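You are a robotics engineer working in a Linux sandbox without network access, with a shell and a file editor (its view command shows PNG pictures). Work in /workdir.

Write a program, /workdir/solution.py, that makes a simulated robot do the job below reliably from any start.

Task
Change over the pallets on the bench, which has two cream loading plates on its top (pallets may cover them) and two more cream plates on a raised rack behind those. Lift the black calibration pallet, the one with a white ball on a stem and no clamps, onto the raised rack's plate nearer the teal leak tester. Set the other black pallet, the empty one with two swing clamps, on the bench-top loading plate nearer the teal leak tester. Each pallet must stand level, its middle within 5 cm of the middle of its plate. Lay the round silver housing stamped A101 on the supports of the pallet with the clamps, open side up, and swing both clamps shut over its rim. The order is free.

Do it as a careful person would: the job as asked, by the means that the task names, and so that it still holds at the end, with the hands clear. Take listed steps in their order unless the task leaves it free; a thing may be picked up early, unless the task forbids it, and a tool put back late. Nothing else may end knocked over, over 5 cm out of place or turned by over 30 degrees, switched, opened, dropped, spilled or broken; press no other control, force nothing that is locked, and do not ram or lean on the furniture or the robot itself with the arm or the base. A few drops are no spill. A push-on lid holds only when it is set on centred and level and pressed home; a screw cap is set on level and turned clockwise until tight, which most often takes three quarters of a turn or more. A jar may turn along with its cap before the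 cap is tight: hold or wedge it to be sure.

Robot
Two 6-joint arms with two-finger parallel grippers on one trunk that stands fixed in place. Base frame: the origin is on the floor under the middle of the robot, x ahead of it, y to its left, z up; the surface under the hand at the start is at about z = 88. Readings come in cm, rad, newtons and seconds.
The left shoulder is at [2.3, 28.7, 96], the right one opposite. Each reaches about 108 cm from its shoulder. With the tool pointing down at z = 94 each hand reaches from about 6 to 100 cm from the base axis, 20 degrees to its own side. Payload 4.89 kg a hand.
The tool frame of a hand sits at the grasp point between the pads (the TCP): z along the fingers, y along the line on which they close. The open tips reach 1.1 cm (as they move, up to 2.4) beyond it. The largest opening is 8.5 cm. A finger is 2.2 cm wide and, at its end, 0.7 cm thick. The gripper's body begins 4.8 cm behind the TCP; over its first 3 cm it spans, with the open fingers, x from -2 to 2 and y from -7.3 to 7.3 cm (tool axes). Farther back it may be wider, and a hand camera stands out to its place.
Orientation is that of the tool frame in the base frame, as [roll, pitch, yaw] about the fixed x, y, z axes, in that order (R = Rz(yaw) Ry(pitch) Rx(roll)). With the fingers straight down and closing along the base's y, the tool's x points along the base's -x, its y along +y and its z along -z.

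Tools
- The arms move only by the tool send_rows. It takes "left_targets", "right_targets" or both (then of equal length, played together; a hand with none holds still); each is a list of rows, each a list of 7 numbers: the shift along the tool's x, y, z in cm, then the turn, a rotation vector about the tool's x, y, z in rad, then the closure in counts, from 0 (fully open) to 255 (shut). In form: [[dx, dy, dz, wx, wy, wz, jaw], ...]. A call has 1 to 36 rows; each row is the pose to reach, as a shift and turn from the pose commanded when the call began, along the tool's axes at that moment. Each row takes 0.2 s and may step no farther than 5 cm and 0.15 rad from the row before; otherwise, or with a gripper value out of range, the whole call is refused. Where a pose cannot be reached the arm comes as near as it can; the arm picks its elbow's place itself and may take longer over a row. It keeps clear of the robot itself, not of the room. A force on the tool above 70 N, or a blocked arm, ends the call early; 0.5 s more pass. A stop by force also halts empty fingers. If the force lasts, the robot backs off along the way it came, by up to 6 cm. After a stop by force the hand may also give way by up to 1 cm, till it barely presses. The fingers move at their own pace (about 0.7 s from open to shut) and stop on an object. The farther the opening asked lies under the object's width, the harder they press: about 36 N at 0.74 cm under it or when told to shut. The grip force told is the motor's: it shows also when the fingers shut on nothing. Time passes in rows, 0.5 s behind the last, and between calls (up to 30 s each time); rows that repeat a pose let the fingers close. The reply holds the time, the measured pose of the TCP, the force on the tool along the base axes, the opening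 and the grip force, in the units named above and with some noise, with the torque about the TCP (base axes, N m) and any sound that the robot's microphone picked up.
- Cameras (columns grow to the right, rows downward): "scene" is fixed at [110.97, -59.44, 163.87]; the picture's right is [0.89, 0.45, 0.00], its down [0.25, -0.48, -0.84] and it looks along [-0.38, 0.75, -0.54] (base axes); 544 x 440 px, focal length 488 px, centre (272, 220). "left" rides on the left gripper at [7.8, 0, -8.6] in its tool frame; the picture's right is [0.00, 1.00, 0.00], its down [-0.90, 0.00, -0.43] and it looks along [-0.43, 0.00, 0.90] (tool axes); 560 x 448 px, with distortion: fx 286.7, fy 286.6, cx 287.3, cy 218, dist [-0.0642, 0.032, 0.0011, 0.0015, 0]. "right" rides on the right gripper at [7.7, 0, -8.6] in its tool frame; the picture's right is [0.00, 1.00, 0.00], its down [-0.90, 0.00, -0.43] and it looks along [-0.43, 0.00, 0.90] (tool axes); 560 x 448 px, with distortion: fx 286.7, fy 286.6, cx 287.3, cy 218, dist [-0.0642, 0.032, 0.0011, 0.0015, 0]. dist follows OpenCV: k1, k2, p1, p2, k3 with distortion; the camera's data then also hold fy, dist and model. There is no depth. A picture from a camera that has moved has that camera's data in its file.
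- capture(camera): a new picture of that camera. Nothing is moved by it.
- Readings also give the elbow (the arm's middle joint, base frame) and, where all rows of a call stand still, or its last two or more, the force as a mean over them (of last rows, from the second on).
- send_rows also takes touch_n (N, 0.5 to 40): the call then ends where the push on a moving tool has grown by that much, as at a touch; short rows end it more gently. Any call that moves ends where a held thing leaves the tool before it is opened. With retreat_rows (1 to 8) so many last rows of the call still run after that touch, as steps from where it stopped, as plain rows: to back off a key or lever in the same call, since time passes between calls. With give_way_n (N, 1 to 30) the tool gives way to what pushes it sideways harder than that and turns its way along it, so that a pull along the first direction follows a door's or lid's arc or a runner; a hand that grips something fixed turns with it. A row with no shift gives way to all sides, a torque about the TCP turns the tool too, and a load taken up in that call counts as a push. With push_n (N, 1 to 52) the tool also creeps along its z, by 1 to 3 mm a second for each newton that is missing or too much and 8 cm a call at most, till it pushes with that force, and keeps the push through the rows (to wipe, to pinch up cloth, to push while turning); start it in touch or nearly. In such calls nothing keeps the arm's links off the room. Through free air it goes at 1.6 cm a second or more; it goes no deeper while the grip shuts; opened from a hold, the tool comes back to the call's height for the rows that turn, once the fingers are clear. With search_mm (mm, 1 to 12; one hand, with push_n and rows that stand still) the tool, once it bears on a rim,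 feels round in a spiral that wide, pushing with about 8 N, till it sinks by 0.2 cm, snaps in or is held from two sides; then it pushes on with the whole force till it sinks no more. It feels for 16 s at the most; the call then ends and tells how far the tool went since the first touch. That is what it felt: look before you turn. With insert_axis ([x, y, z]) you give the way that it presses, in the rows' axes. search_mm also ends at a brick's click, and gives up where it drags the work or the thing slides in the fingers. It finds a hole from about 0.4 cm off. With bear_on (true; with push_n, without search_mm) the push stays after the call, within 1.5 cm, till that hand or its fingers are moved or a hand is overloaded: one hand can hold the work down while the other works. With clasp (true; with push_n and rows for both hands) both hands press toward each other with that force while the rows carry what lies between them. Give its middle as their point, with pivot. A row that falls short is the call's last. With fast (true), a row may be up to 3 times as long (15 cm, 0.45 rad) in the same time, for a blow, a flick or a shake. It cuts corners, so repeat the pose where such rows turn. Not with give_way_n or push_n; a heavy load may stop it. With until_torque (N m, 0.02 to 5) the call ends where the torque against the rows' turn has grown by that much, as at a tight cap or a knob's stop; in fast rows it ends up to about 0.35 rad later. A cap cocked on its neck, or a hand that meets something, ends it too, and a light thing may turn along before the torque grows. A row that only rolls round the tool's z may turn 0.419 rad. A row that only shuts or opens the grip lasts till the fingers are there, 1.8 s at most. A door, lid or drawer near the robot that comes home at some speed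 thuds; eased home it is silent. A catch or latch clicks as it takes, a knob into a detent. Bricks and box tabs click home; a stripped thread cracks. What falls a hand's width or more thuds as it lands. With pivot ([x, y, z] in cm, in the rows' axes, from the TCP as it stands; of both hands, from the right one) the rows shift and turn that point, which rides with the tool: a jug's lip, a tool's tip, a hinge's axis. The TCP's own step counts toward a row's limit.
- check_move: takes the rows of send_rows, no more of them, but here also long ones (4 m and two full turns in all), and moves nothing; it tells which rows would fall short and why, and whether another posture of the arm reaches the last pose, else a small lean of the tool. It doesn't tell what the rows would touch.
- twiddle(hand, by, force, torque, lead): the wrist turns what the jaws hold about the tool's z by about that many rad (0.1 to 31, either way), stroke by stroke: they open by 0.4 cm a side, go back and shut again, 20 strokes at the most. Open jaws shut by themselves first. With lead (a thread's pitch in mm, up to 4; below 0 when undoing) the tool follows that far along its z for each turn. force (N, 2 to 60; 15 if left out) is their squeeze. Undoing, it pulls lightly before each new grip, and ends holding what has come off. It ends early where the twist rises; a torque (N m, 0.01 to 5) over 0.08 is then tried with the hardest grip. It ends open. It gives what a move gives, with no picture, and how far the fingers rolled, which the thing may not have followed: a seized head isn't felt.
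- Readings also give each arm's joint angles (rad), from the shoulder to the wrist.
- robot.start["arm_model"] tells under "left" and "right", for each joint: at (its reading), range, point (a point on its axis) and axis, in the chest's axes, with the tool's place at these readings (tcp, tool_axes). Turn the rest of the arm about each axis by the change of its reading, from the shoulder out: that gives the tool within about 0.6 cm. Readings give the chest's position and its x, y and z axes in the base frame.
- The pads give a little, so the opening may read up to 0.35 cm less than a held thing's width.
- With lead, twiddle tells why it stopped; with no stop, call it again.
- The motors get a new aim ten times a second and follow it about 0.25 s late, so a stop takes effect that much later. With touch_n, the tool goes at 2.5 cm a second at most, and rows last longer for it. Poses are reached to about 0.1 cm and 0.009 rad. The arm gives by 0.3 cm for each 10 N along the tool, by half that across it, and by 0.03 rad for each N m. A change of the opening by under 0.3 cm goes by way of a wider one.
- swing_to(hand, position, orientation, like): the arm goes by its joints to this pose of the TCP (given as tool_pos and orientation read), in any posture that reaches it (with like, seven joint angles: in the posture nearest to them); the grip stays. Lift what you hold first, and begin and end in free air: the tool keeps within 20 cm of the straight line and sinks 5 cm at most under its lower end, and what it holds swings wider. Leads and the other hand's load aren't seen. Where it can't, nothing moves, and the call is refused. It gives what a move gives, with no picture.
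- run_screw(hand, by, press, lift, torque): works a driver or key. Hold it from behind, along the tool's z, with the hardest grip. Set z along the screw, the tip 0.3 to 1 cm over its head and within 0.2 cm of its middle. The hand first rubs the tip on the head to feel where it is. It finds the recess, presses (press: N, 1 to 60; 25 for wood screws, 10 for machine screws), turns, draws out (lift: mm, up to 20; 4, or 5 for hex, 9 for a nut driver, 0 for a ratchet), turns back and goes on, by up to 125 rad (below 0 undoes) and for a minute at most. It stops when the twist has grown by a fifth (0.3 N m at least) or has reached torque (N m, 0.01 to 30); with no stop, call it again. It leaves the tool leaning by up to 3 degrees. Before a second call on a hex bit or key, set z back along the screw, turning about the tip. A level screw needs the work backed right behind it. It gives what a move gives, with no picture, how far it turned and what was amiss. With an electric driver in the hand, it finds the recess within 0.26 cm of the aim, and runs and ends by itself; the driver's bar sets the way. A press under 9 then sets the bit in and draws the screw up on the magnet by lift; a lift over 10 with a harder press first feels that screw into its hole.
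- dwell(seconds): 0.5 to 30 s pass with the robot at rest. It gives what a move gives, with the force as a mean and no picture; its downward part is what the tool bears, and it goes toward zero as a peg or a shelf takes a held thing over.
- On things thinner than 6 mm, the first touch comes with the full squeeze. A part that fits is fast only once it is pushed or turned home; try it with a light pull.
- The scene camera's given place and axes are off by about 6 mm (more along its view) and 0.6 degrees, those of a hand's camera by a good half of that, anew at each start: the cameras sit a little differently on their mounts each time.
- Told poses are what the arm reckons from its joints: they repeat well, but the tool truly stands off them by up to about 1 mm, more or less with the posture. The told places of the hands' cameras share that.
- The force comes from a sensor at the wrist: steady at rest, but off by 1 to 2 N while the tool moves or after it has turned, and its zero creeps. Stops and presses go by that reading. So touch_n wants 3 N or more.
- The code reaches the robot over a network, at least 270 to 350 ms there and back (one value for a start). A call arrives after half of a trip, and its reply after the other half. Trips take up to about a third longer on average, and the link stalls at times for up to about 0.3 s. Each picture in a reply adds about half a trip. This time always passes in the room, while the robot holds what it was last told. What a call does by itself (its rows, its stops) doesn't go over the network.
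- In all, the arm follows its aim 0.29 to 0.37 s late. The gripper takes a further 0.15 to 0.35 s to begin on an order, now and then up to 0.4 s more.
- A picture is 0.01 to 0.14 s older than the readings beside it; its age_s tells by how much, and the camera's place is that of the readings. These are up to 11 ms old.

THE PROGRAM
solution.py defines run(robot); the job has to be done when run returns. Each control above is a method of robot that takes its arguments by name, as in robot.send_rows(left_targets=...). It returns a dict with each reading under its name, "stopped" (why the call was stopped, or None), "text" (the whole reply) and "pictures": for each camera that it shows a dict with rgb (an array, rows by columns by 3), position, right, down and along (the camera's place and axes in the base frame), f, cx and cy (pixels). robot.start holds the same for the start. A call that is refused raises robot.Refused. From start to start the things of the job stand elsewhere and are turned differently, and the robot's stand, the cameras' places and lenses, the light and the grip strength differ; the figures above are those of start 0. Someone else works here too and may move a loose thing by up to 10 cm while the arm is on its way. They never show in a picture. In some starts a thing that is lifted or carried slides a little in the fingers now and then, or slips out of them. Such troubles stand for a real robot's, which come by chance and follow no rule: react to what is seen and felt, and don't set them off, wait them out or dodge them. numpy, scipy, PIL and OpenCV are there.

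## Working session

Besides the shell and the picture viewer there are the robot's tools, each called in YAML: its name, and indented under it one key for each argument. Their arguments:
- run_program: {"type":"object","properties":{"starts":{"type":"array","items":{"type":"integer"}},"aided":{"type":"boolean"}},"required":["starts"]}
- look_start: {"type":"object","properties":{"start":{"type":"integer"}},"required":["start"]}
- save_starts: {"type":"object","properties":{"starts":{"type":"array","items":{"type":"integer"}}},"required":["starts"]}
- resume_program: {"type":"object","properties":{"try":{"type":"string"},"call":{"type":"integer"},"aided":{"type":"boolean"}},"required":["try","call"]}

Start 0 reads:
clock: 0.0
left_tool_pos: [32.88, 20.59, 130.98]
left_orientation: [3.142, 0.0, 3.142]
left_ft_force: [0.0, 0.0, 0.0]
left_torque: [0.0, 0.0, 0.0]
left_grip_width: 8.51
left_grip_force: 0.0
left_joint angles: [0.272, -0.305, 0.0, 1.381, 1.073, 1.571, 0.272]
left_elbow: [-6.5, 44.82, 136.5]
right_tool_pos: [45.62, -13.06, 121.03]
right_orientation: [3.142, 0.002, -3.141]
right_ft_force: [0.0, 0.0, 0.0]
right_torque: [0.0, 0.0, 0.0]
right_grip_width: 8.51
right_grip_force: 0.0
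right_joint angles: [0.354, -0.035, 0.0, 1.433, 1.4, 1.571, 0.354]
right_elbow: [4.4, -41.78, 138.52]
chest position: [-0.02, 0.01, 96.0]
chest axes: [[1.0, -0.0002, 0.0], [0.0002, 1.0, 0.0], [0.0, 0.0, 1.0]]
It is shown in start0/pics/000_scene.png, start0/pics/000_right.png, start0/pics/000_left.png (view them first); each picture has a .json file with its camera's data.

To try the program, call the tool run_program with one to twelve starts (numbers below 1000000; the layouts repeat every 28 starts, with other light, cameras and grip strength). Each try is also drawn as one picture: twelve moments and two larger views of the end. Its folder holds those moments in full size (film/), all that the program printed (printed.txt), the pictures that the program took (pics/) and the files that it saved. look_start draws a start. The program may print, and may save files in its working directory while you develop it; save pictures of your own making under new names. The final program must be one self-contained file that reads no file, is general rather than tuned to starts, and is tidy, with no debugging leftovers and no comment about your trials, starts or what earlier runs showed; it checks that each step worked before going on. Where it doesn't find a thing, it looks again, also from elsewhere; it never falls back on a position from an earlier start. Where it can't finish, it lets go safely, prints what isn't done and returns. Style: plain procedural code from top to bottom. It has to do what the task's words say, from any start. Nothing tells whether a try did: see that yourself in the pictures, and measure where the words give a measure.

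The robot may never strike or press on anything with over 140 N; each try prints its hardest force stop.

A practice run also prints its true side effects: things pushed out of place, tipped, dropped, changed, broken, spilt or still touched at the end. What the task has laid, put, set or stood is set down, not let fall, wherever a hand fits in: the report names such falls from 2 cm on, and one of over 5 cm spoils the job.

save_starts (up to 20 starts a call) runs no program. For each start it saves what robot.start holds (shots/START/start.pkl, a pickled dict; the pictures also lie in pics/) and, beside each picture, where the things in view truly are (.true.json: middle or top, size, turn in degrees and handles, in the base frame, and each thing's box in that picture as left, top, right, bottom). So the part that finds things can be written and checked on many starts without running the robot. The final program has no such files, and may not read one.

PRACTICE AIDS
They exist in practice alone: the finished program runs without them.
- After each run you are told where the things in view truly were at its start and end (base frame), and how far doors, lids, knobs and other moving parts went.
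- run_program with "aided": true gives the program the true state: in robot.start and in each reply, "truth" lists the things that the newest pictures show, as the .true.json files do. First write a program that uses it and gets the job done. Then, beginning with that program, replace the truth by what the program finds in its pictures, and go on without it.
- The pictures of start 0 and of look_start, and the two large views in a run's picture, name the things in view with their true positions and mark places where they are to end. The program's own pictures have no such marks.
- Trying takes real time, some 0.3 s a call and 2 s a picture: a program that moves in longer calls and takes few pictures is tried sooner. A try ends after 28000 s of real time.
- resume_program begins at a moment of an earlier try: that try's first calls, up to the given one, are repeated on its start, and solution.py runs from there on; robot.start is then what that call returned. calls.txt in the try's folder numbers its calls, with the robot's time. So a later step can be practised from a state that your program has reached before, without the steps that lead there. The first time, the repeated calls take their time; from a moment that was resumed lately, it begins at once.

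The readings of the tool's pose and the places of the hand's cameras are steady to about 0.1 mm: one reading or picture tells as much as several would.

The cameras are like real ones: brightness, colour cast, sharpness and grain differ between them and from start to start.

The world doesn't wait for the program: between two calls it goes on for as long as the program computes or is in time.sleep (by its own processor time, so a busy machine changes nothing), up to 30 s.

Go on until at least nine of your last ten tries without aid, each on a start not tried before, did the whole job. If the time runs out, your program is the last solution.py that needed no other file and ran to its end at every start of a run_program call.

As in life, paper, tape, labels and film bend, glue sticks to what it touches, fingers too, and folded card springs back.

```bash
cd /workdir; ls -laR . | head -50; cat start0/pics/*.json; nproc; python3 -c "import cv2, scipy, numpy; print(cv2.__version__, scipy.__version__, numpy.__version__)"
```

```text
.:
total 16
drwxr-xr-x  4 agent agent 4096 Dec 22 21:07 .
drwxr-xr-x 22 root  root  4096 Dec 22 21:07 ..
drwxr-xr-x  2 agent agent 4096 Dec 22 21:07 pics
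drwxr-xr-x  3 agent agent 4096 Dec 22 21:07 start0

./pics:
total 8
drwxr-xr-x 2 agent agent 4096 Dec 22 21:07 .
drwxr-xr-x 4 agent agent 4096 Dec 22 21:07 ..

./start0:
total 12
drwxr-xr-x 3 agent agent 4096 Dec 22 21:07 .
drwxr-xr-x 4 agent agent 4096 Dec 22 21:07 ..
drwxr-xr-x 2 agent agent 4096 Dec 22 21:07 pics

./start0/pics:
total 1044
drwxr-xr-x 2 agent agent   4096 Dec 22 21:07 .
drwxr-xr-x 3 agent agent   4096 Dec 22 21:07 ..
-rw-r--r-- 1 agent agent    268 Jan  1  1970 000_left.json
-rw-r--r-- 1 agent agent 316264 Jan  1  1970 000_left.png
-rw-r--r-- 1 agent agent    270 Jan  1  1970 000_right.json
-rw-r--r-- 1 agent agent 342575 Jan  1  1970 000_right.png
-rw-r--r-- 1 agent agent    197 Jan  1  1970 000_scene.json
-rw-r--r-- 1 agent agent 384459 Jan  1  1970 000_scene.png
{"position": [25.07, 20.61, 139.53], "right": [0.0003, 1.0, 0.0014], "down": [0.903, -0.0009, 0.4295], "along": [0.4295, 0.0012, -0.903], "f": 286.7, "cx": 287.3, "cy": 218.0, "fy": 286.6, "dist": [-0.0642, 0.032, 0.0011, 0.0015, 0], "model": "radial", "age_s": 0.032}{"position": [37.96, -13.04, 129.58], "right": [-0.0005, 1.0, 0.0016], "down": [0.9018, -0.0003, 0.432], "along": [0.432, 0.0017, -0.9018], "f": 286.7, "cx": 287.3, "cy": 218.0, "fy": 286.6, "dist": [-0.0642, 0.032, 0.0011, 0.0015, 0], "model": "radial", "age_s": 0.025}{"position": [110.97, -59.44, 163.87], "right": [0.8912, 0.4536, 0.0], "down": [0.2456, -0.4824, -0.8408], "along": [-0.3814, 0.7493, -0.5413], "f": 488.5, "cx": 272.0, "cy": 220.0, "age_s": 0.107}2
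4.12.0 1.16.1 2.3.5
```

View /workdir/start0/pics/000_scene.png

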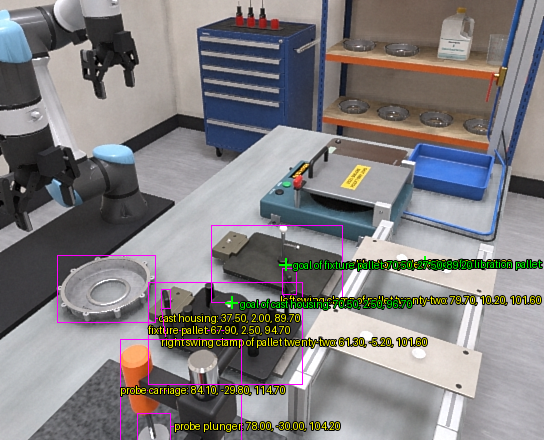

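View /workdir/start0/pics/000_right.png

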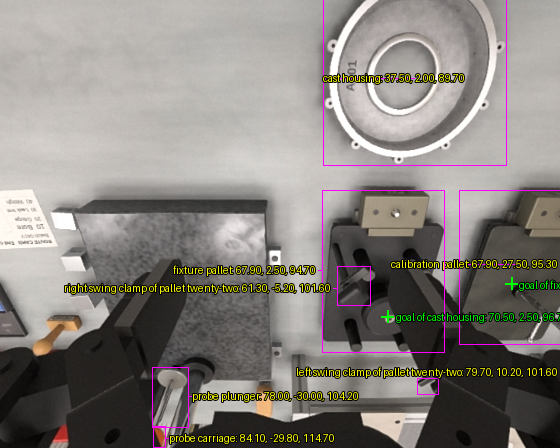

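View /workdir/start0/pics/000_left.png

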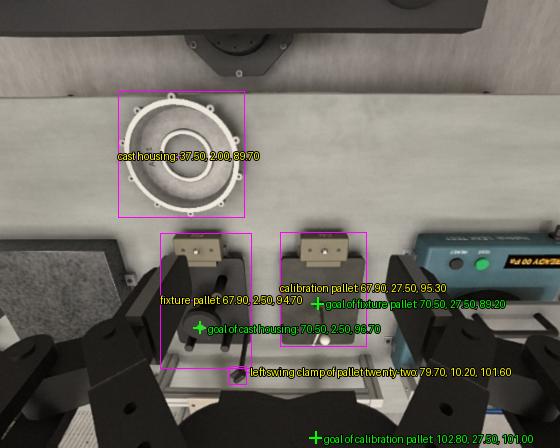

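save_starts:
  starts: [0,1,2,3,4,5,6,7,8,9,10,11,12,13,14,15,16,17,18,19]

```text
shots/0: start.pkl, pics/000_scene.true.json, pics/000_right.true.json, pics/000_left.true.json
shots/1: start.pkl, pics/000_scene.true.json, pics/000_right.true.json, pics/000_left.true.json
shots/2: start.pkl, pics/000_scene.true.json, pics/000_right.true.json, pics/000_left.true.json
shots/3: start.pkl, pics/000_scene.true.json, pics/000_right.true.json, pics/000_left.true.json
shots/4: start.pkl, pics/000_scene.true.json, pics/000_right.true.json, pics/000_left.true.json
shots/5: start.pkl, pics/000_scene.true.json, pics/000_right.true.json, pics/000_left.true.json
shots/6: start.pkl, pics/000_scene.true.json, pics/000_right.true.json, pics/000_left.true.json
shots/7: start.pkl, pics/000_scene.true.json, pics/000_right.true.json, pics/000_left.true.json
shots/8: start.pkl, pics/000_scene.true.json, pics/000_right.true.json, pics/000_left.true.json
shots/9: start.pkl, pics/000_scene.true.json, pics/000_right.true.json, pics/000_left.true.json
shots/10: start.pkl, pics/000_scene.true.json, pics/000_right.true.json, pics/000_left.true.json
shots/11: start.pkl, pics/000_scene.true.json, pics/000_right.true.json, pics/000_left.true.json
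shots/12: start.pkl, pics/000_scene.true.json, pics/000_right.true.json, pics/000_left.true.json
shots/13: start.pkl, pics/000_scene.true.json, pics/000_right.true.json, pics/000_left.true.json
shots/14: start.pkl, pics/000_scene.true.json, pics/000_right.true.json, pics/000_left.true.json
shots/15: start.pkl, pics/000_scene.true.json, pics/000_right.true.json, pics/000_left.true.json
shots/16: start.pkl, pics/000_scene.true.json, pics/000_right.true.json, pics/000_left.true.json
shots/17: start.pkl, pics/000_scene.true.json, pics/000_right.true.json, pics/000_left.true.json
shots/18: start.pkl, pics/000_scene.true.json, pics/000_right.true.json, pics/000_left.true.json
shots/19: start.pkl, pics/000_scene.true.json, pics/000_right.true.json, pics/000_left.true.json
```

```bash
cd /workdir; ls shots/0/pics; cat shots/0/pics/*.true.json; python3 -c "
import pickle
s=pickle.load(open('shots/0/start.pkl','rb'))
for k,v in s.items():
    if k!='pictures': print(k,':',v)
for c,p in s['pictures'].items():
    print(c,{k:(v if k!='rgb' else v.shape) for k,v in p.items()})
"
```

```text
000_left.json
000_left.png
000_left.true.json
000_right.json
000_right.png
000_right.true.json
000_scene.json
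000_scene.png
000_scene.true.json
{"time_s": 0.0, "things": [{"name": "calibration pallet", "centre": [67.9, 27.5, 95.3], "size": [17.6, 30.3, 12.2], "yaw": -90.0, "tilt": 0, "foot_top_z": [89.2, 101.4], "handles": [[55.3, 27.5, 90.9]], "box": [280, 232, 366, 346]}, {"name": "left buffer slot", "top": [102.8, 27.5, 101.0], "size": [20.0, 28.0], "yaw": -90.0}, {"name": "fixture pallet", "centre": [67.9, 2.5, 94.7], "size": [17.6, 30.3, 10.9], "yaw": -90.0, "tilt": 0, "foot_top_z": [89.2, 100.1], "handles": [[55.3, 2.5, 90.9]], "box": [160, 233, 251, 368]}, {"name": "left loading station", "top": [70.5, 27.5, 89.2], "size": [20.0, 28.0], "yaw": -90.0}, {"name": "cast housing", "centre": [37.5, 2.0, 89.7], "size": [21.8, 20.7, 3.4], "yaw": -180.0, "tilt": 0, "foot_top_z": [88.0, 91.4], "box": [118, 91, 244, 217]}, {"name": "seat of pallet twenty-two", "top": [70.5, 2.5, 96.7], "size": [20.8, 20.8], "yaw": -90.0}, {"name": "left swing clamp of pallet twenty-two", "centre": [79.7, 10.2, 101.6], "handles": [[79.4, 10.5, 102.1]], "moves": "turns", "axis": [0.0, 0.0, 1.0], "pivot": [79.4, 10.5, 100.1], "now": 95.0, "shut_open": [0.0, 95.0], "box": [229, 366, 246, 384]}, {"name": "right swing clamp of pallet twenty-two", "centre": [61.3, -5.2, 101.6], "handles": [[61.6, -5.5, 102.1]], "moves": "turns", "axis": [0.0, 0.0, 1.0], "pivot": [61.6, -5.5, 100.1], "now": 95.0, "shut_open": [0.0, 95.0]}, {"name": "probe plunger", "centre": [78.0, -30.0, 104.2], "moves": "slides", "axis": [0.0, 0.0, 1.0], "now": -0.0, "shut_open": [0.0, 6.0]}, {"name": "probe carriage", "centre": [84.1, -29.8, 114.7], "handles": [[86.0, -23.0, 115.0]], "moves": "slides", "axis": [0.0, 0.0, -1.0], "now": 0.0, "shut_open": [0.0, 9.0]}]}{"time_s": 0.0, "things": [{"name": "calibration pallet", "centre": [67.9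, 27.5, 95.3], "size": [17.6, 30.3, 12.2], "yaw": -90.0, "tilt": 0, "foot_top_z": [89.2, 101.4], "handles": [[55.3, 27.5, 90.9]], "box": [459, 190, 581, 344]}, {"name": "left buffer slot", "top": [102.8, 27.5, 101.0], "size": [20.0, 28.0], "yaw": -90.0}, {"name": "fixture pallet", "centre": [67.9, 2.5, 94.7], "size": [17.6, 30.3, 10.9], "yaw": -90.0, "tilt": 0, "foot_top_z": [89.2, 100.1], "handles": [[55.3, 2.5, 90.9]], "box": [322, 190, 444, 352]}, {"name": "left loading station", "top": [70.5, 27.5, 89.2], "size": [20.0, 28.0], "yaw": -90.0}, {"name": "cast housing", "centre": [37.5, 2.0, 89.7], "size": [21.8, 20.7, 3.4], "yaw": -180.0, "tilt": 0, "foot_top_z": [88.0, 91.4], "box": [323, -14, 506, 165]}, {"name": "seat of pallet twenty-two", "top": [70.5, 2.5, 96.7], "size": [20.8, 20.8], "yaw": -90.0}, {"name": "left swing clamp of pallet twenty-two", "centre": [79.7, 10.2, 101.6], "handles": [[79.4, 10.5, 102.1]], "moves": "turns", "axis": [0.0, 0.0, 1.0], "pivot": [79.4, 10.5, 100.1], "now": 95.0, "shut_open": [0.0, 95.0], "box": [417, 378, 438, 394]}, {"name": "right swing clamp of pallet twenty-two", "centre": [61.3, -5.2, 101.6], "handles": [[61.6, -5.5, 102.1]], "moves": "turns", "axis": [0.0, 0.0, 1.0], "pivot": [61.6, -5.5, 100.1], "now": 95.0, "shut_open": [0.0, 95.0], "box": [337, 266, 370, 305]}, {"name": "probe plunger", "centre": [78.0, -30.0, 104.2], "moves": "slides", "axis": [0.0, 0.0, 1.0], "now": -0.0, "shut_open": [0.0, 6.0], "box": [152, 367, 188, 427]}, {"name": "probe carriage", "centre": [84.1, -29.8, 114.7], "handles": [[86.0, -23.0, 115.0]], "moves": "slides", "axis": [0.0, 0.0, -1.0], "now": 0.0, "shut_open": [0.0, 9.0], "box": [153, 426, 165, 447]}]}{"time_s": 0.0, "things": [{"name": "calibration pallet", "centre": [67.9, 27.5, 95.3], "size":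 [17.6, 30.3, 12.2], "yaw": -90.0, "tilt": 0, "foot_top_z": [89.2, 101.4], "handles": [[55.3, 27.5, 90.9]], "box": [211, 225, 342, 302]}, {"name": "left buffer slot", "top": [102.8, 27.5, 101.0], "size": [20.0, 28.0], "yaw": -90.0}, {"name": "fixture pallet", "centre": [67.9, 2.5, 94.7], "size": [17.6, 30.3, 10.9], "yaw": -90.0, "tilt": 0, "foot_top_z": [89.2, 100.1], "handles": [[55.3, 2.5, 90.9]], "box": [148, 282, 302, 384]}, {"name": "left loading station", "top": [70.5, 27.5, 89.2], "size": [20.0, 28.0], "yaw": -90.0}, {"name": "cast housing", "centre": [37.5, 2.0, 89.7], "size": [21.8, 20.7, 3.4], "yaw": -180.0, "tilt": 0, "foot_top_z": [88.0, 91.4], "box": [57, 255, 155, 322]}, {"name": "seat of pallet twenty-two", "top": [70.5, 2.5, 96.7], "size": [20.8, 20.8], "yaw": -90.0}, {"name": "left swing clamp of pallet twenty-two", "centre": [79.7, 10.2, 101.6], "handles": [[79.4, 10.5, 102.1]], "moves": "turns", "axis": [0.0, 0.0, 1.0], "pivot": [79.4, 10.5, 100.1], "now": 95.0, "shut_open": [0.0, 95.0], "box": [282, 268, 296, 294]}, {"name": "right swing clamp of pallet twenty-two", "centre": [61.3, -5.2, 101.6], "handles": [[61.6, -5.5, 102.1]], "moves": "turns", "axis": [0.0, 0.0, 1.0], "pivot": [61.6, -5.5, 100.1], "now": 95.0, "shut_open": [0.0, 95.0], "box": [161, 289, 170, 308]}, {"name": "probe plunger", "centre": [78.0, -30.0, 104.2], "moves": "slides", "axis": [0.0, 0.0, 1.0], "now": -0.0, "shut_open": [0.0, 6.0], "box": [137, 413, 170, 440]}, {"name": "probe carriage", "centre": [84.1, -29.8, 114.7], "handles": [[86.0, -23.0, 115.0]], "moves": "slides", "axis": [0.0, 0.0, -1.0], "now": 0.0, "shut_open": [0.0, 9.0], "box": [120, 339, 241, 440]}]}stopped : None
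text : clock: 0.0
left_tool_pos: [32.88, 20.59, 130.98]
left_orientation: [3.142, 0.0, 3.142]
left_ft_force: [0.0, 0.0, 0.0]
left_torque: [0.0, 0.0, 0.0]
left_grip_width: 8.51
left_grip_force: 0.0
left_joint angles: [0.272, -0.305, 0.0, 1.381, 1.073, 1.571, 0.272]
left_elbow: [-6.5, 44.82, 136.5]
right_tool_pos: [45.62, -13.06, 121.03]
right_orientation: [3.142, 0.002, -3.141]
right_ft_force: [0.0, 0.0, 0.0]
right_torque: [0.0, 0.0, 0.0]
right_grip_width: 8.51
right_grip_force: 0.0
right_joint angles: [0.354, -0.035, 0.0, 1.433, 1.4, 1.571, 0.354]
right_elbow: [4.4, -41.78, 138.52]
chest position: [-0.02, 0.01, 96.0]
chest axes: [[1.0, -0.0002, 0.0], [0.0002, 1.0, 0.0], [0.0, 0.0, 1.0]]
clock : 0.0
left_tool_pos : [32.88, 20.59, 130.98]
left_orientation : [3.142, 0.0, 3.142]
left_ft_force : [0.0, 0.0, 0.0]
left_torque : [0.0, 0.0, 0.0]
left_grip_width : 8.51
left_grip_force : 0.0
left_joint angles : [0.272, -0.305, 0.0, 1.381, 1.073, 1.571, 0.272]
left_elbow : [-6.5, 44.82, 136.5]
right_tool_pos : [45.62, -13.06, 121.03]
right_orientation : [3.142, 0.002, -3.141]
right_ft_force : [0.0, 0.0, 0.0]
right_torque : [0.0, 0.0, 0.0]
right_grip_width : 8.51
right_grip_force : 0.0
right_joint angles : [0.354, -0.035, 0.0, 1.433, 1.4, 1.571, 0.354]
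right_elbow : [4.4, -41.78, 138.52]
chest position : [-0.02, 0.01, 96.0]
chest axes : [[1.0, -0.0002, 0.0], [0.0002, 1.0, 0.0], [0.0, 0.0, 1.0]]
arm_model : {'left': {'at': [0.27227, -0.30596, 0.0, 1.38056, 1.07408, 1.57097, 0.2721], 'range': [[-2.96706, 2.96706], [-1.65806, 1.95477], [0.0, 0.0], [0.03491, 2.86234], [-1.15192, 4.76475], [-2.96706, 2.96706], [-3.05433, 3.05433]], 'point': [[6.0, 42.0, 0.0], [2.29, 28.71, 0.0], [2.29, 28.71, 0.0], [-6.52, 44.77, 40.53], [26.69, 35.5, 59.19], [23.27, 23.27, 59.19], [32.9, 20.58, 49.18]], 'axis': [[0.0, 0.0, -1.0], [0.2689, 0.9632, 0.0], [0.0, 0.0, 0.0], [0.2689, 0.9632, 0.0], [-0.2689, -0.9632, 0.0], [0.9632, -0.2689, -0.0006], [0.0006, -0.0003, 1.0]], 'slides': [False, False, False, False, False, False, False], 'tcp': [32.89, 20.58, 34.98], 'tool_axes': [[-1.0, 0.0002, 0.0006], [0.0002, 1.0, 0.0003], [-0.0006, 0.0003, -1.0]]}, 'right': {'at': [0.35483, -0.03421, 0.0, 1.43257, 1.40028, 1.57097, 0.3543], 'range': [[-2.96706, 2.96706], [-1.65806, 1.95477], [0.0, 0.0], [0.03491, 2.86234], [-1.15192, 4.76475], [-2.96706, 2.96706], [-3.05433, 3.05433]], 'point': [[6.0, -42.0, 0.0], [1.21, -29.06, 0.0], [1.21, -29.06, 0.0], [4.39, -41.85, 42.48], [40.61, -28.44, 49.21], [36.19, -16.53, 49.21], [45.59, -13.05, 39.23]], 'axis': [[0.0, 0.0, 1.0], [-0.3474, 0.9377, 0.0], [0.0, 0.0, 0.0], [-0.3474, 0.9377, 0.0], [0.3474, -0.9377, 0.0], [-0.9377, -0.3474, -0.0021], [0.002, 0.0006, -1.0]], 'slides': [False, False, False, False, False, False, False], 'tcp': [45.62, -13.04, 25.02], 'tool_axes': [[-1.0, -0.0005, -0.002], [-0.0005, 1.0, 0.0006], [0.002, 0.0006, -1.0]]}}
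scene {'position': array([110.97, -59.44, 163.87]), 'right': array([0.8912, 0.4536, 0.    ]), 'down': array([ 0.2456, -0.4824, -0.8408]), 'along': array([-0.3814,  0.7493, -0.5413]), 'f': 488.5, 'cx': 272.0, 'cy': 220.0, 'age_s': 0.107, 'rgb': (440, 544, 3)}
right {'position': array([ 37.96, -13.04, 129.58]), 'right': array([-5.0e-04,  1.0e+00,  1.6e-03]), 'down': array([ 9.018e-01, -3.000e-04,  4.320e-01]), 'along': array([ 0.432 ,  0.0017, -0.9018]), 'f': 286.7, 'cx': 287.3, 'cy': 218.0, 'fy': 286.6, 'dist': array([-0.0642,  0.032 ,  0.0011,  0.0015,  0.    ]), 'model': 'radial', 'age_s': 0.025, 'rgb': (448, 560, 3)}
left {'position': array([ 25.07,  20.61, 139.53]), 'right': array([3.0e-04, 1.0e+00, 1.4e-03]), 'down': array([ 9.030e-01, -9.000e-04,  4.295e-01]), 'along': array([ 0.4295,  0.0012, -0.903 ]), 'f': 286.7, 'cx': 287.3, 'cy': 218.0, 'fy': 286.6, 'dist': array([-0.0642,  0.032 ,  0.0011,  0.0015,  0.    ]), 'model': 'radial', 'age_s': 0.032, 'rgb': (448, 560, 3)}
```

```bash
cd /workdir; mkdir -p tmp; python3 -c "
from PIL import Image
for cam in ['scene','left','right']:
  for b in range(2):
    M=Image.new('RGB',(560*4,448*3))
    for i in range(12):
        n=b*12+i
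        if n<20: M.paste(Image.open(f'shots/{n}/pics/000_{cam}.png'),(560*(i%4),448*(i//4)))
    M.save(f'tmp/{cam}{b}.png')
"
```

```text
(no output)
```

View /workdir/tmp/scene0.png

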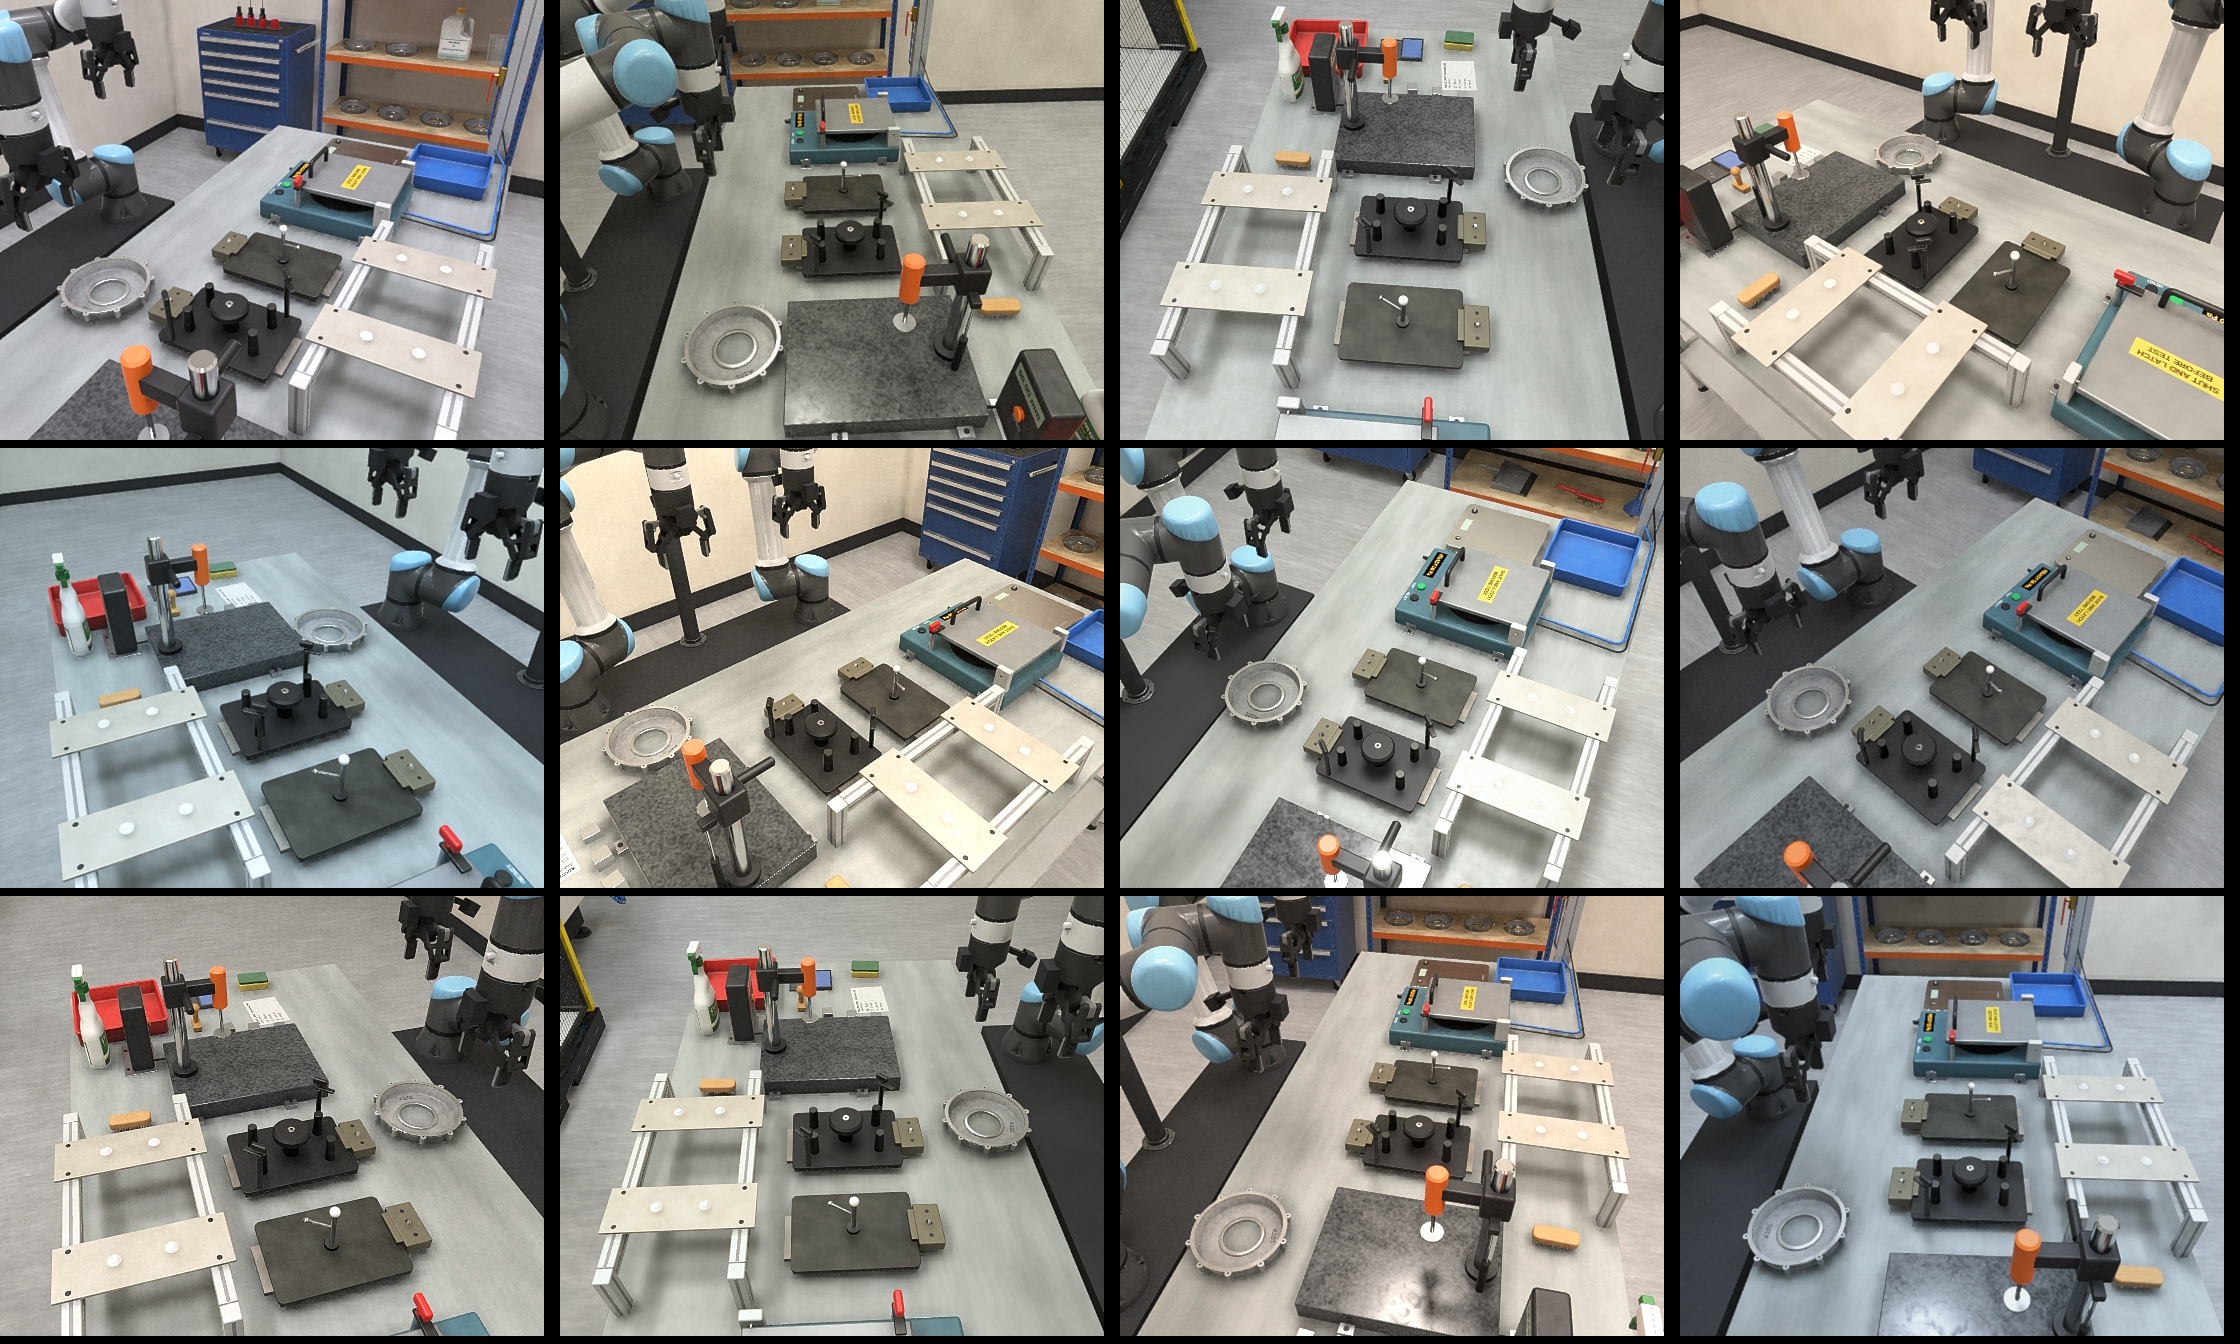

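View /workdir/tmp/left0.png

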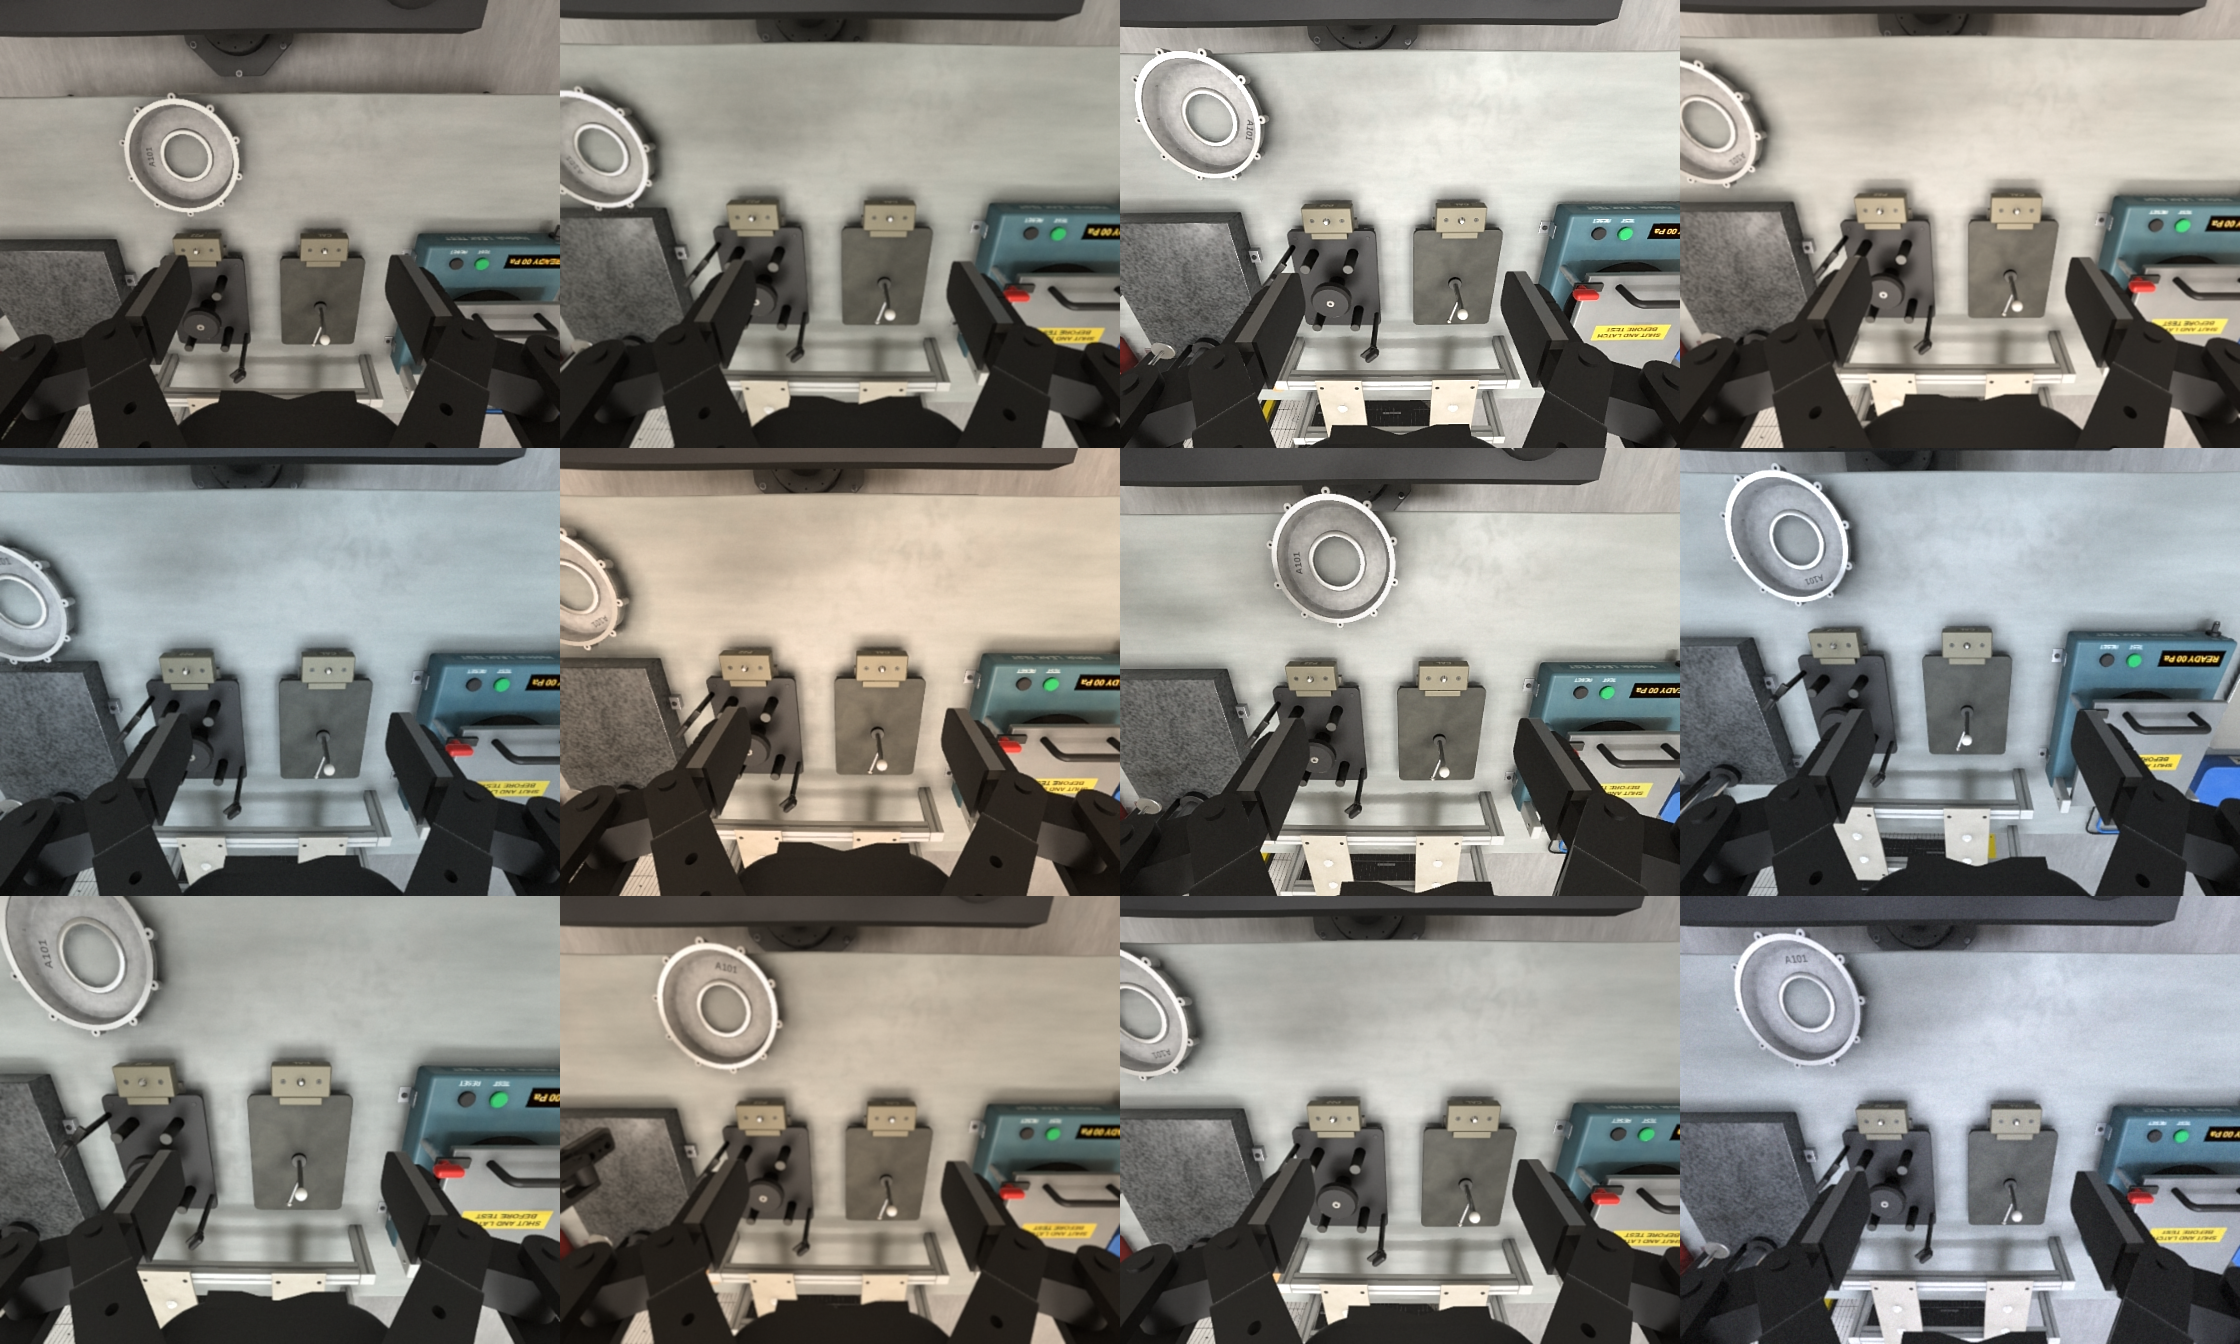

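```bash
cd /workdir; cat > tmp/summ.py <<'E'
import json,pickle,sys
for n in map(int,sys.argv[1:]):
    T={}
    for c in ['scene','left','right']:
        for t in json.load(open(f'shots/{n}/pics/000_{c}.true.json'))['things']: T[t['name']]=t
    s=pickle.load(open(f'shots/{n}/start.pkl','rb'))
    print(n,s['left_tool_pos'],s['right_tool_pos'],s['chest position'],s['pictures']['scene']['position'])
    out=[]
    for k,t in T.items():
        if 'probe' in k or 'seat' in k: continue
        if 'clamp' in k: out.append(f"{k[:1]}c {t['now']}"); continue
        out.append(f"{k[:9]} {t.get('centre',t.get('top'))} {t.get('yaw')}")
    print('    ',' | '.join(out))
E
python3 tmp/summ.py $(seq 0 19)
```

```text
0 [32.88, 20.59, 130.98] [45.62, -13.06, 121.03] [-0.02, 0.01, 96.0] [110.97 -59.44 163.87]
     calibrati [67.9, 27.5, 95.3] -90.0 | left buff [102.8, 27.5, 101.0] -90.0 | fixture p [67.9, 2.5, 94.7] -90.0 | left load [70.5, 27.5, 89.2] -90.0 | cast hous [37.5, 2.0, 89.7] -180.0 | lc 95.0 | rc 95.0
1 [35.79, 15.01, 130.1] [37.44, -10.05, 124.12] [0.01, -0.01, 96.01] [ 58.04 -85.98 170.69]
     calibrati [62.9, 22.5, 95.3] -90.0 | left buff [97.8, 22.5, 101.0] -90.0 | fixture p [62.8, -2.5, 94.7] -90.0 | left load [65.5, 22.5, 89.2] -90.0 | cast hous [38.7, -29.8, 89.7] -157.0 | lc 95.0 | rc 95.0
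2 [34.9, 17.15, 131.46] [45.16, -14.47, 123.33] [0.0, 0.0, 95.99] [ 63.62  73.68 186.18]
     calibrati [62.9, 27.5, 95.3] -90.0 | left buff [97.8, 27.5, 101.0] -90.0 | fixture p [62.9, 2.5, 94.7] -90.0 | left load [65.5, 27.5, 89.2] -90.0 | cast hous [32.0, -16.7, 89.7] -19.0 | lc 95.0 | rc 95.0
3 [36.44, 13.34, 131.18] [36.91, -11.97, 129.71] [-0.0, -0.02, 96.02] [128.49  51.54 166.68]
     calibrati [62.9, 22.5, 95.3] -90.0 | left buff [97.8, 22.5, 101.0] -90.0 | fixture p [62.8, -2.5, 94.7] -90.0 | left load [65.5, 22.5, 89.2] -90.0 | cast hous [35.3, -32.5, 89.7] -62.0 | lc 95.0 | rc 95.0
4 [35.72, 15.18, 128.48] [35.38, -15.93, 128.92] [0.0, -0.02, 96.0] [ 99.77  74.32 163.44]
     calibrati [62.9, 22.5, 95.3] -90.0 | left buff [97.8, 22.5, 101.0] -90.0 | fixture p [62.8, -2.5, 94.7] -90.0 | left load [65.5, 22.5, 89.2] -90.0 | cast hous [38.7, -31.7, 89.7] 93.0 | lc 95.0 | rc 95.0
5 [35.2, 16.3, 129.89] [35.91, -14.69, 132.18] [0.02, 0.0, 95.99] [129.58 -52.57 177.58]
     calibrati [62.9, 22.5, 95.3] -90.0 | left buff [97.8, 22.5, 101.0] -90.0 | fixture p [62.8, -2.5, 94.7] -90.0 | left load [65.5, 22.5, 89.2] -90.0 | cast hous [36.3, -33.3, 89.7] -65.0 | lc 95.0 | rc 95.0
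6 [32.71, 20.87, 131.51] [38.45, -5.29, 128.67] [-0.01, 0.01, 95.96] [101.58 -63.48 213.21]
     calibrati [62.8, 27.5, 95.3] -90.0 | left buff [97.8, 27.5, 101.0] -90.0 | fixture p [62.8, 2.5, 94.7] -90.0 | left load [65.5, 27.5, 89.2] -90.0 | cast hous [29.8, 8.8, 89.7] -179.0 | lc 95.0 | rc 95.0
7 [38.28, 28.04, 132.77] [38.28, -6.33, 121.03] [-0.01, 0.01, 96.0] [105.15 -33.75 190.51]
     calibrati [62.8, 27.5, 95.3] -90.0 | left buff [97.8, 27.5, 101.0] -90.0 | fixture p [62.8, 2.5, 94.7] -90.0 | left load [65.5, 27.5, 89.2] -90.0 | cast hous [32.2, -2.1, 89.7] -77.0 | lc 95.0 | rc 95.0 | lid latch [60.0, 48.8, 101.2] None
8 [42.88, 20.31, 125.77] [37.18, -11.14, 126.53] [-0.02, -0.0, 95.98] [ 92.27  77.3  174.91]
     calibrati [62.9, 22.5, 95.3] -90.0 | left buff [97.8, 22.5, 101.0] -90.0 | fixture p [62.8, -2.5, 94.7] -90.0 | left load [65.5, 22.5, 89.2] -90.0 | cast hous [32.4, -8.0, 89.7] 176.0 | lc 95.0 | rc 95.0 | lid latch [60.0, 43.8, 101.2] None | tester re [52.2, 48.0, 94.4] None
9 [33.83, 19.0, 131.94] [38.31, -6.29, 121.01] [0.01, 0.01, 96.01] [ 71.22  83.41 180.18]
     calibrati [62.9, 27.5, 95.3] -90.0 | left buff [97.8, 27.5, 101.0] -90.0 | fixture p [62.9, 2.5, 94.7] -90.0 | left load [65.5, 27.5, 89.2] -90.0 | cast hous [30.9, -2.6, 89.7] 78.0 | lc 95.0 | rc 95.0
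10 [35.31, 16.17, 129.22] [37.22, -10.95, 124.15] [-0.01, -0.0, 95.99] [ 76.46 -81.55 178.64]
     calibrati [62.9, 27.5, 95.3] -90.0 | left buff [97.8, 27.5, 101.0] -90.0 | fixture p [62.9, 2.5, 94.7] -90.0 | left load [65.5, 27.5, 89.2] -90.0 | cast hous [32.5, -29.9, 89.7] -78.0 | lc 95.0 | rc 95.0
11 [34.12, 18.55, 131.19] [38.33, -5.97, 127.06] [0.0, 0.01, 96.02] [ 63.65 -69.55 175.12]
     calibrati [62.9, 27.5, 95.3] -90.0 | left buff [97.8, 27.5, 101.0] -90.0 | fixture p [62.9, 2.5, 94.7] -90.0 | left load [65.5, 27.5, 89.2] -90.0 | cast hous [29.7, -8.7, 89.7] 93.0 | lc 95.0 | rc 95.0
12 [33.74, 19.08, 133.82] [44.53, -16.28, 121.03] [-0.0, 0.01, 96.02] [109.02  48.15 189.17]
     calibrati [62.9, 22.5, 95.3] -90.0 | left buff [97.8, 22.5, 101.0] -90.0 | fixture p [62.8, -2.5, 94.7] -90.0 | left load [65.5, 22.5, 89.2] -90.0 | cast hous [32.6, -2.5, 89.7] 96.0 | lc 95.0 | rc 95.0
13 [43.93, 17.78, 126.24] [43.51, -18.94, 123.14] [-0.01, 0.0, 95.99] [ 82.02 -66.46 194.49]
     calibrati [67.8, 22.5, 95.3] -90.0 | left buff [102.8, 22.5, 101.0] -90.0 | fixture p [67.8, -2.5, 94.7] -90.0 | left load [70.5, 22.5, 89.2] -90.0 | cast hous [43.8, -35.0, 89.7] 47.0 | lc 95.0 | rc 95.0 | lid latch [65.0, 43.8, 101.2] None
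14 [35.45, 15.85, 127.65] [35.85, -14.88, 129.33] [0.0, -0.01, 95.99] [108.13  52.42 187.83]
     calibrati [62.9, 22.5, 95.3] -90.0 | left buff [97.8, 22.5, 101.0] -90.0 | fixture p [62.8, -2.5, 94.7] -90.0 | left load [65.5, 22.5, 89.2] -90.0 | cast hous [32.3, -4.7, 89.7] 78.0 | lc 95.0 | rc 95.0
15 [33.61, 19.37, 132.79] [44.46, -16.47, 123.73] [0.01, -0.01, 96.01] [138.51  41.41 170.03]
     calibrati [67.9, 22.5, 95.3] -90.0 | left buff [102.8, 22.5, 101.0] -90.0 | fixture p [67.8, -2.5, 94.7] -90.0 | left load [70.5, 22.5, 89.2] -90.0 | cast hous [41.4, -33.2, 89.7] 40.0 | lc 95.0 | rc 95.0
16 [42.96, 20.25, 127.29] [45.46, -13.47, 123.12] [0.01, 0.0, 96.0] [ 94.71  55.97 191.84]
     calibrati [62.9, 22.5, 95.3] -90.0 | left buff [97.8, 22.5, 101.0] -90.0 | fixture p [62.8, -2.5, 94.7] -90.0 | left load [65.5, 22.5, 89.2] -90.0 | cast hous [33.1, -3.8, 89.7] -77.0 | lc 95.0 | rc 95.0 | lid latch [60.0, 43.8, 101.2] None | tester re [52.2, 48.0, 94.4] None
17 [41.68, 22.74, 128.58] [44.25, -17.02, 125.61] [-0.0, -0.02, 96.0] [ 94.81 -65.58 183.57]
     calibrati [67.9, 22.5, 95.3] -90.0 | left buff [102.8, 22.5, 101.0] -90.0 | fixture p [67.8, -2.5, 94.7] -90.0 | left load [70.5, 22.5, 89.2] -90.0 | cast hous [38.4, -20.0, 89.7] -13.0 | lc 95.0 | rc 95.0 | lid latch [65.0, 43.8, 101.2] None
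18 [34.31, 18.11, 132.11] [36.94, -11.96, 128.68] [0.01, 0.0, 96.0] [103.7   76.63 170.56]
     calibrati [62.9, 22.5, 95.3] -90.0 | left buff [97.8, 22.5, 101.0] -90.0 | fixture p [62.8, -2.5, 94.7] -90.0 | left load [65.5, 22.5, 89.2] -90.0 | cast hous [32.5, 1.1, 89.7] 97.0 | lc 95.0 | rc 95.0
19 [40.05, 25.43, 127.82] [44.52, -16.47, 125.12] [0.02, -0.01, 96.01] [ 84.35  85.86 166.05]
     calibrati [67.9, 22.5, 95.3] -90.0 | left buff [102.8, 22.5, 101.0] -90.0 | fixture p [67.8, -2.5, 94.7] -90.0 | left load [70.5, 22.5, 89.2] -90.0 | cast hous [39.6, -10.5, 89.7] 0.0 | lc 95.0 | rc 95.0 | lid latch [65.0, 43.8, 101.2] None | tester re [57.2, 48.0, 94.4] None
```

```bash
cd /workdir; python3 -c "
from PIL import Image
M=Image.new('RGB',(1800,1400))
for i,(n,box) in enumerate([(4,(190,170,460,420)),(8,(200,160,470,420)),(9,(190,160,460,420)),(11,(170,150,440,360))]):
    im=Image.open(f'shots/{n}/pics/000_scene.png').crop((box[0],box[1],box[0]+257,box[1]+200)).resize((900,700),Image.LANCZOS)
    im=im.point(lambda v:255*(v/255)**0.6)
    M.paste(im,(900*(i%2),700*(i//2)))
M.save('tmp/z.png')
"
```

```text
(no output)
```

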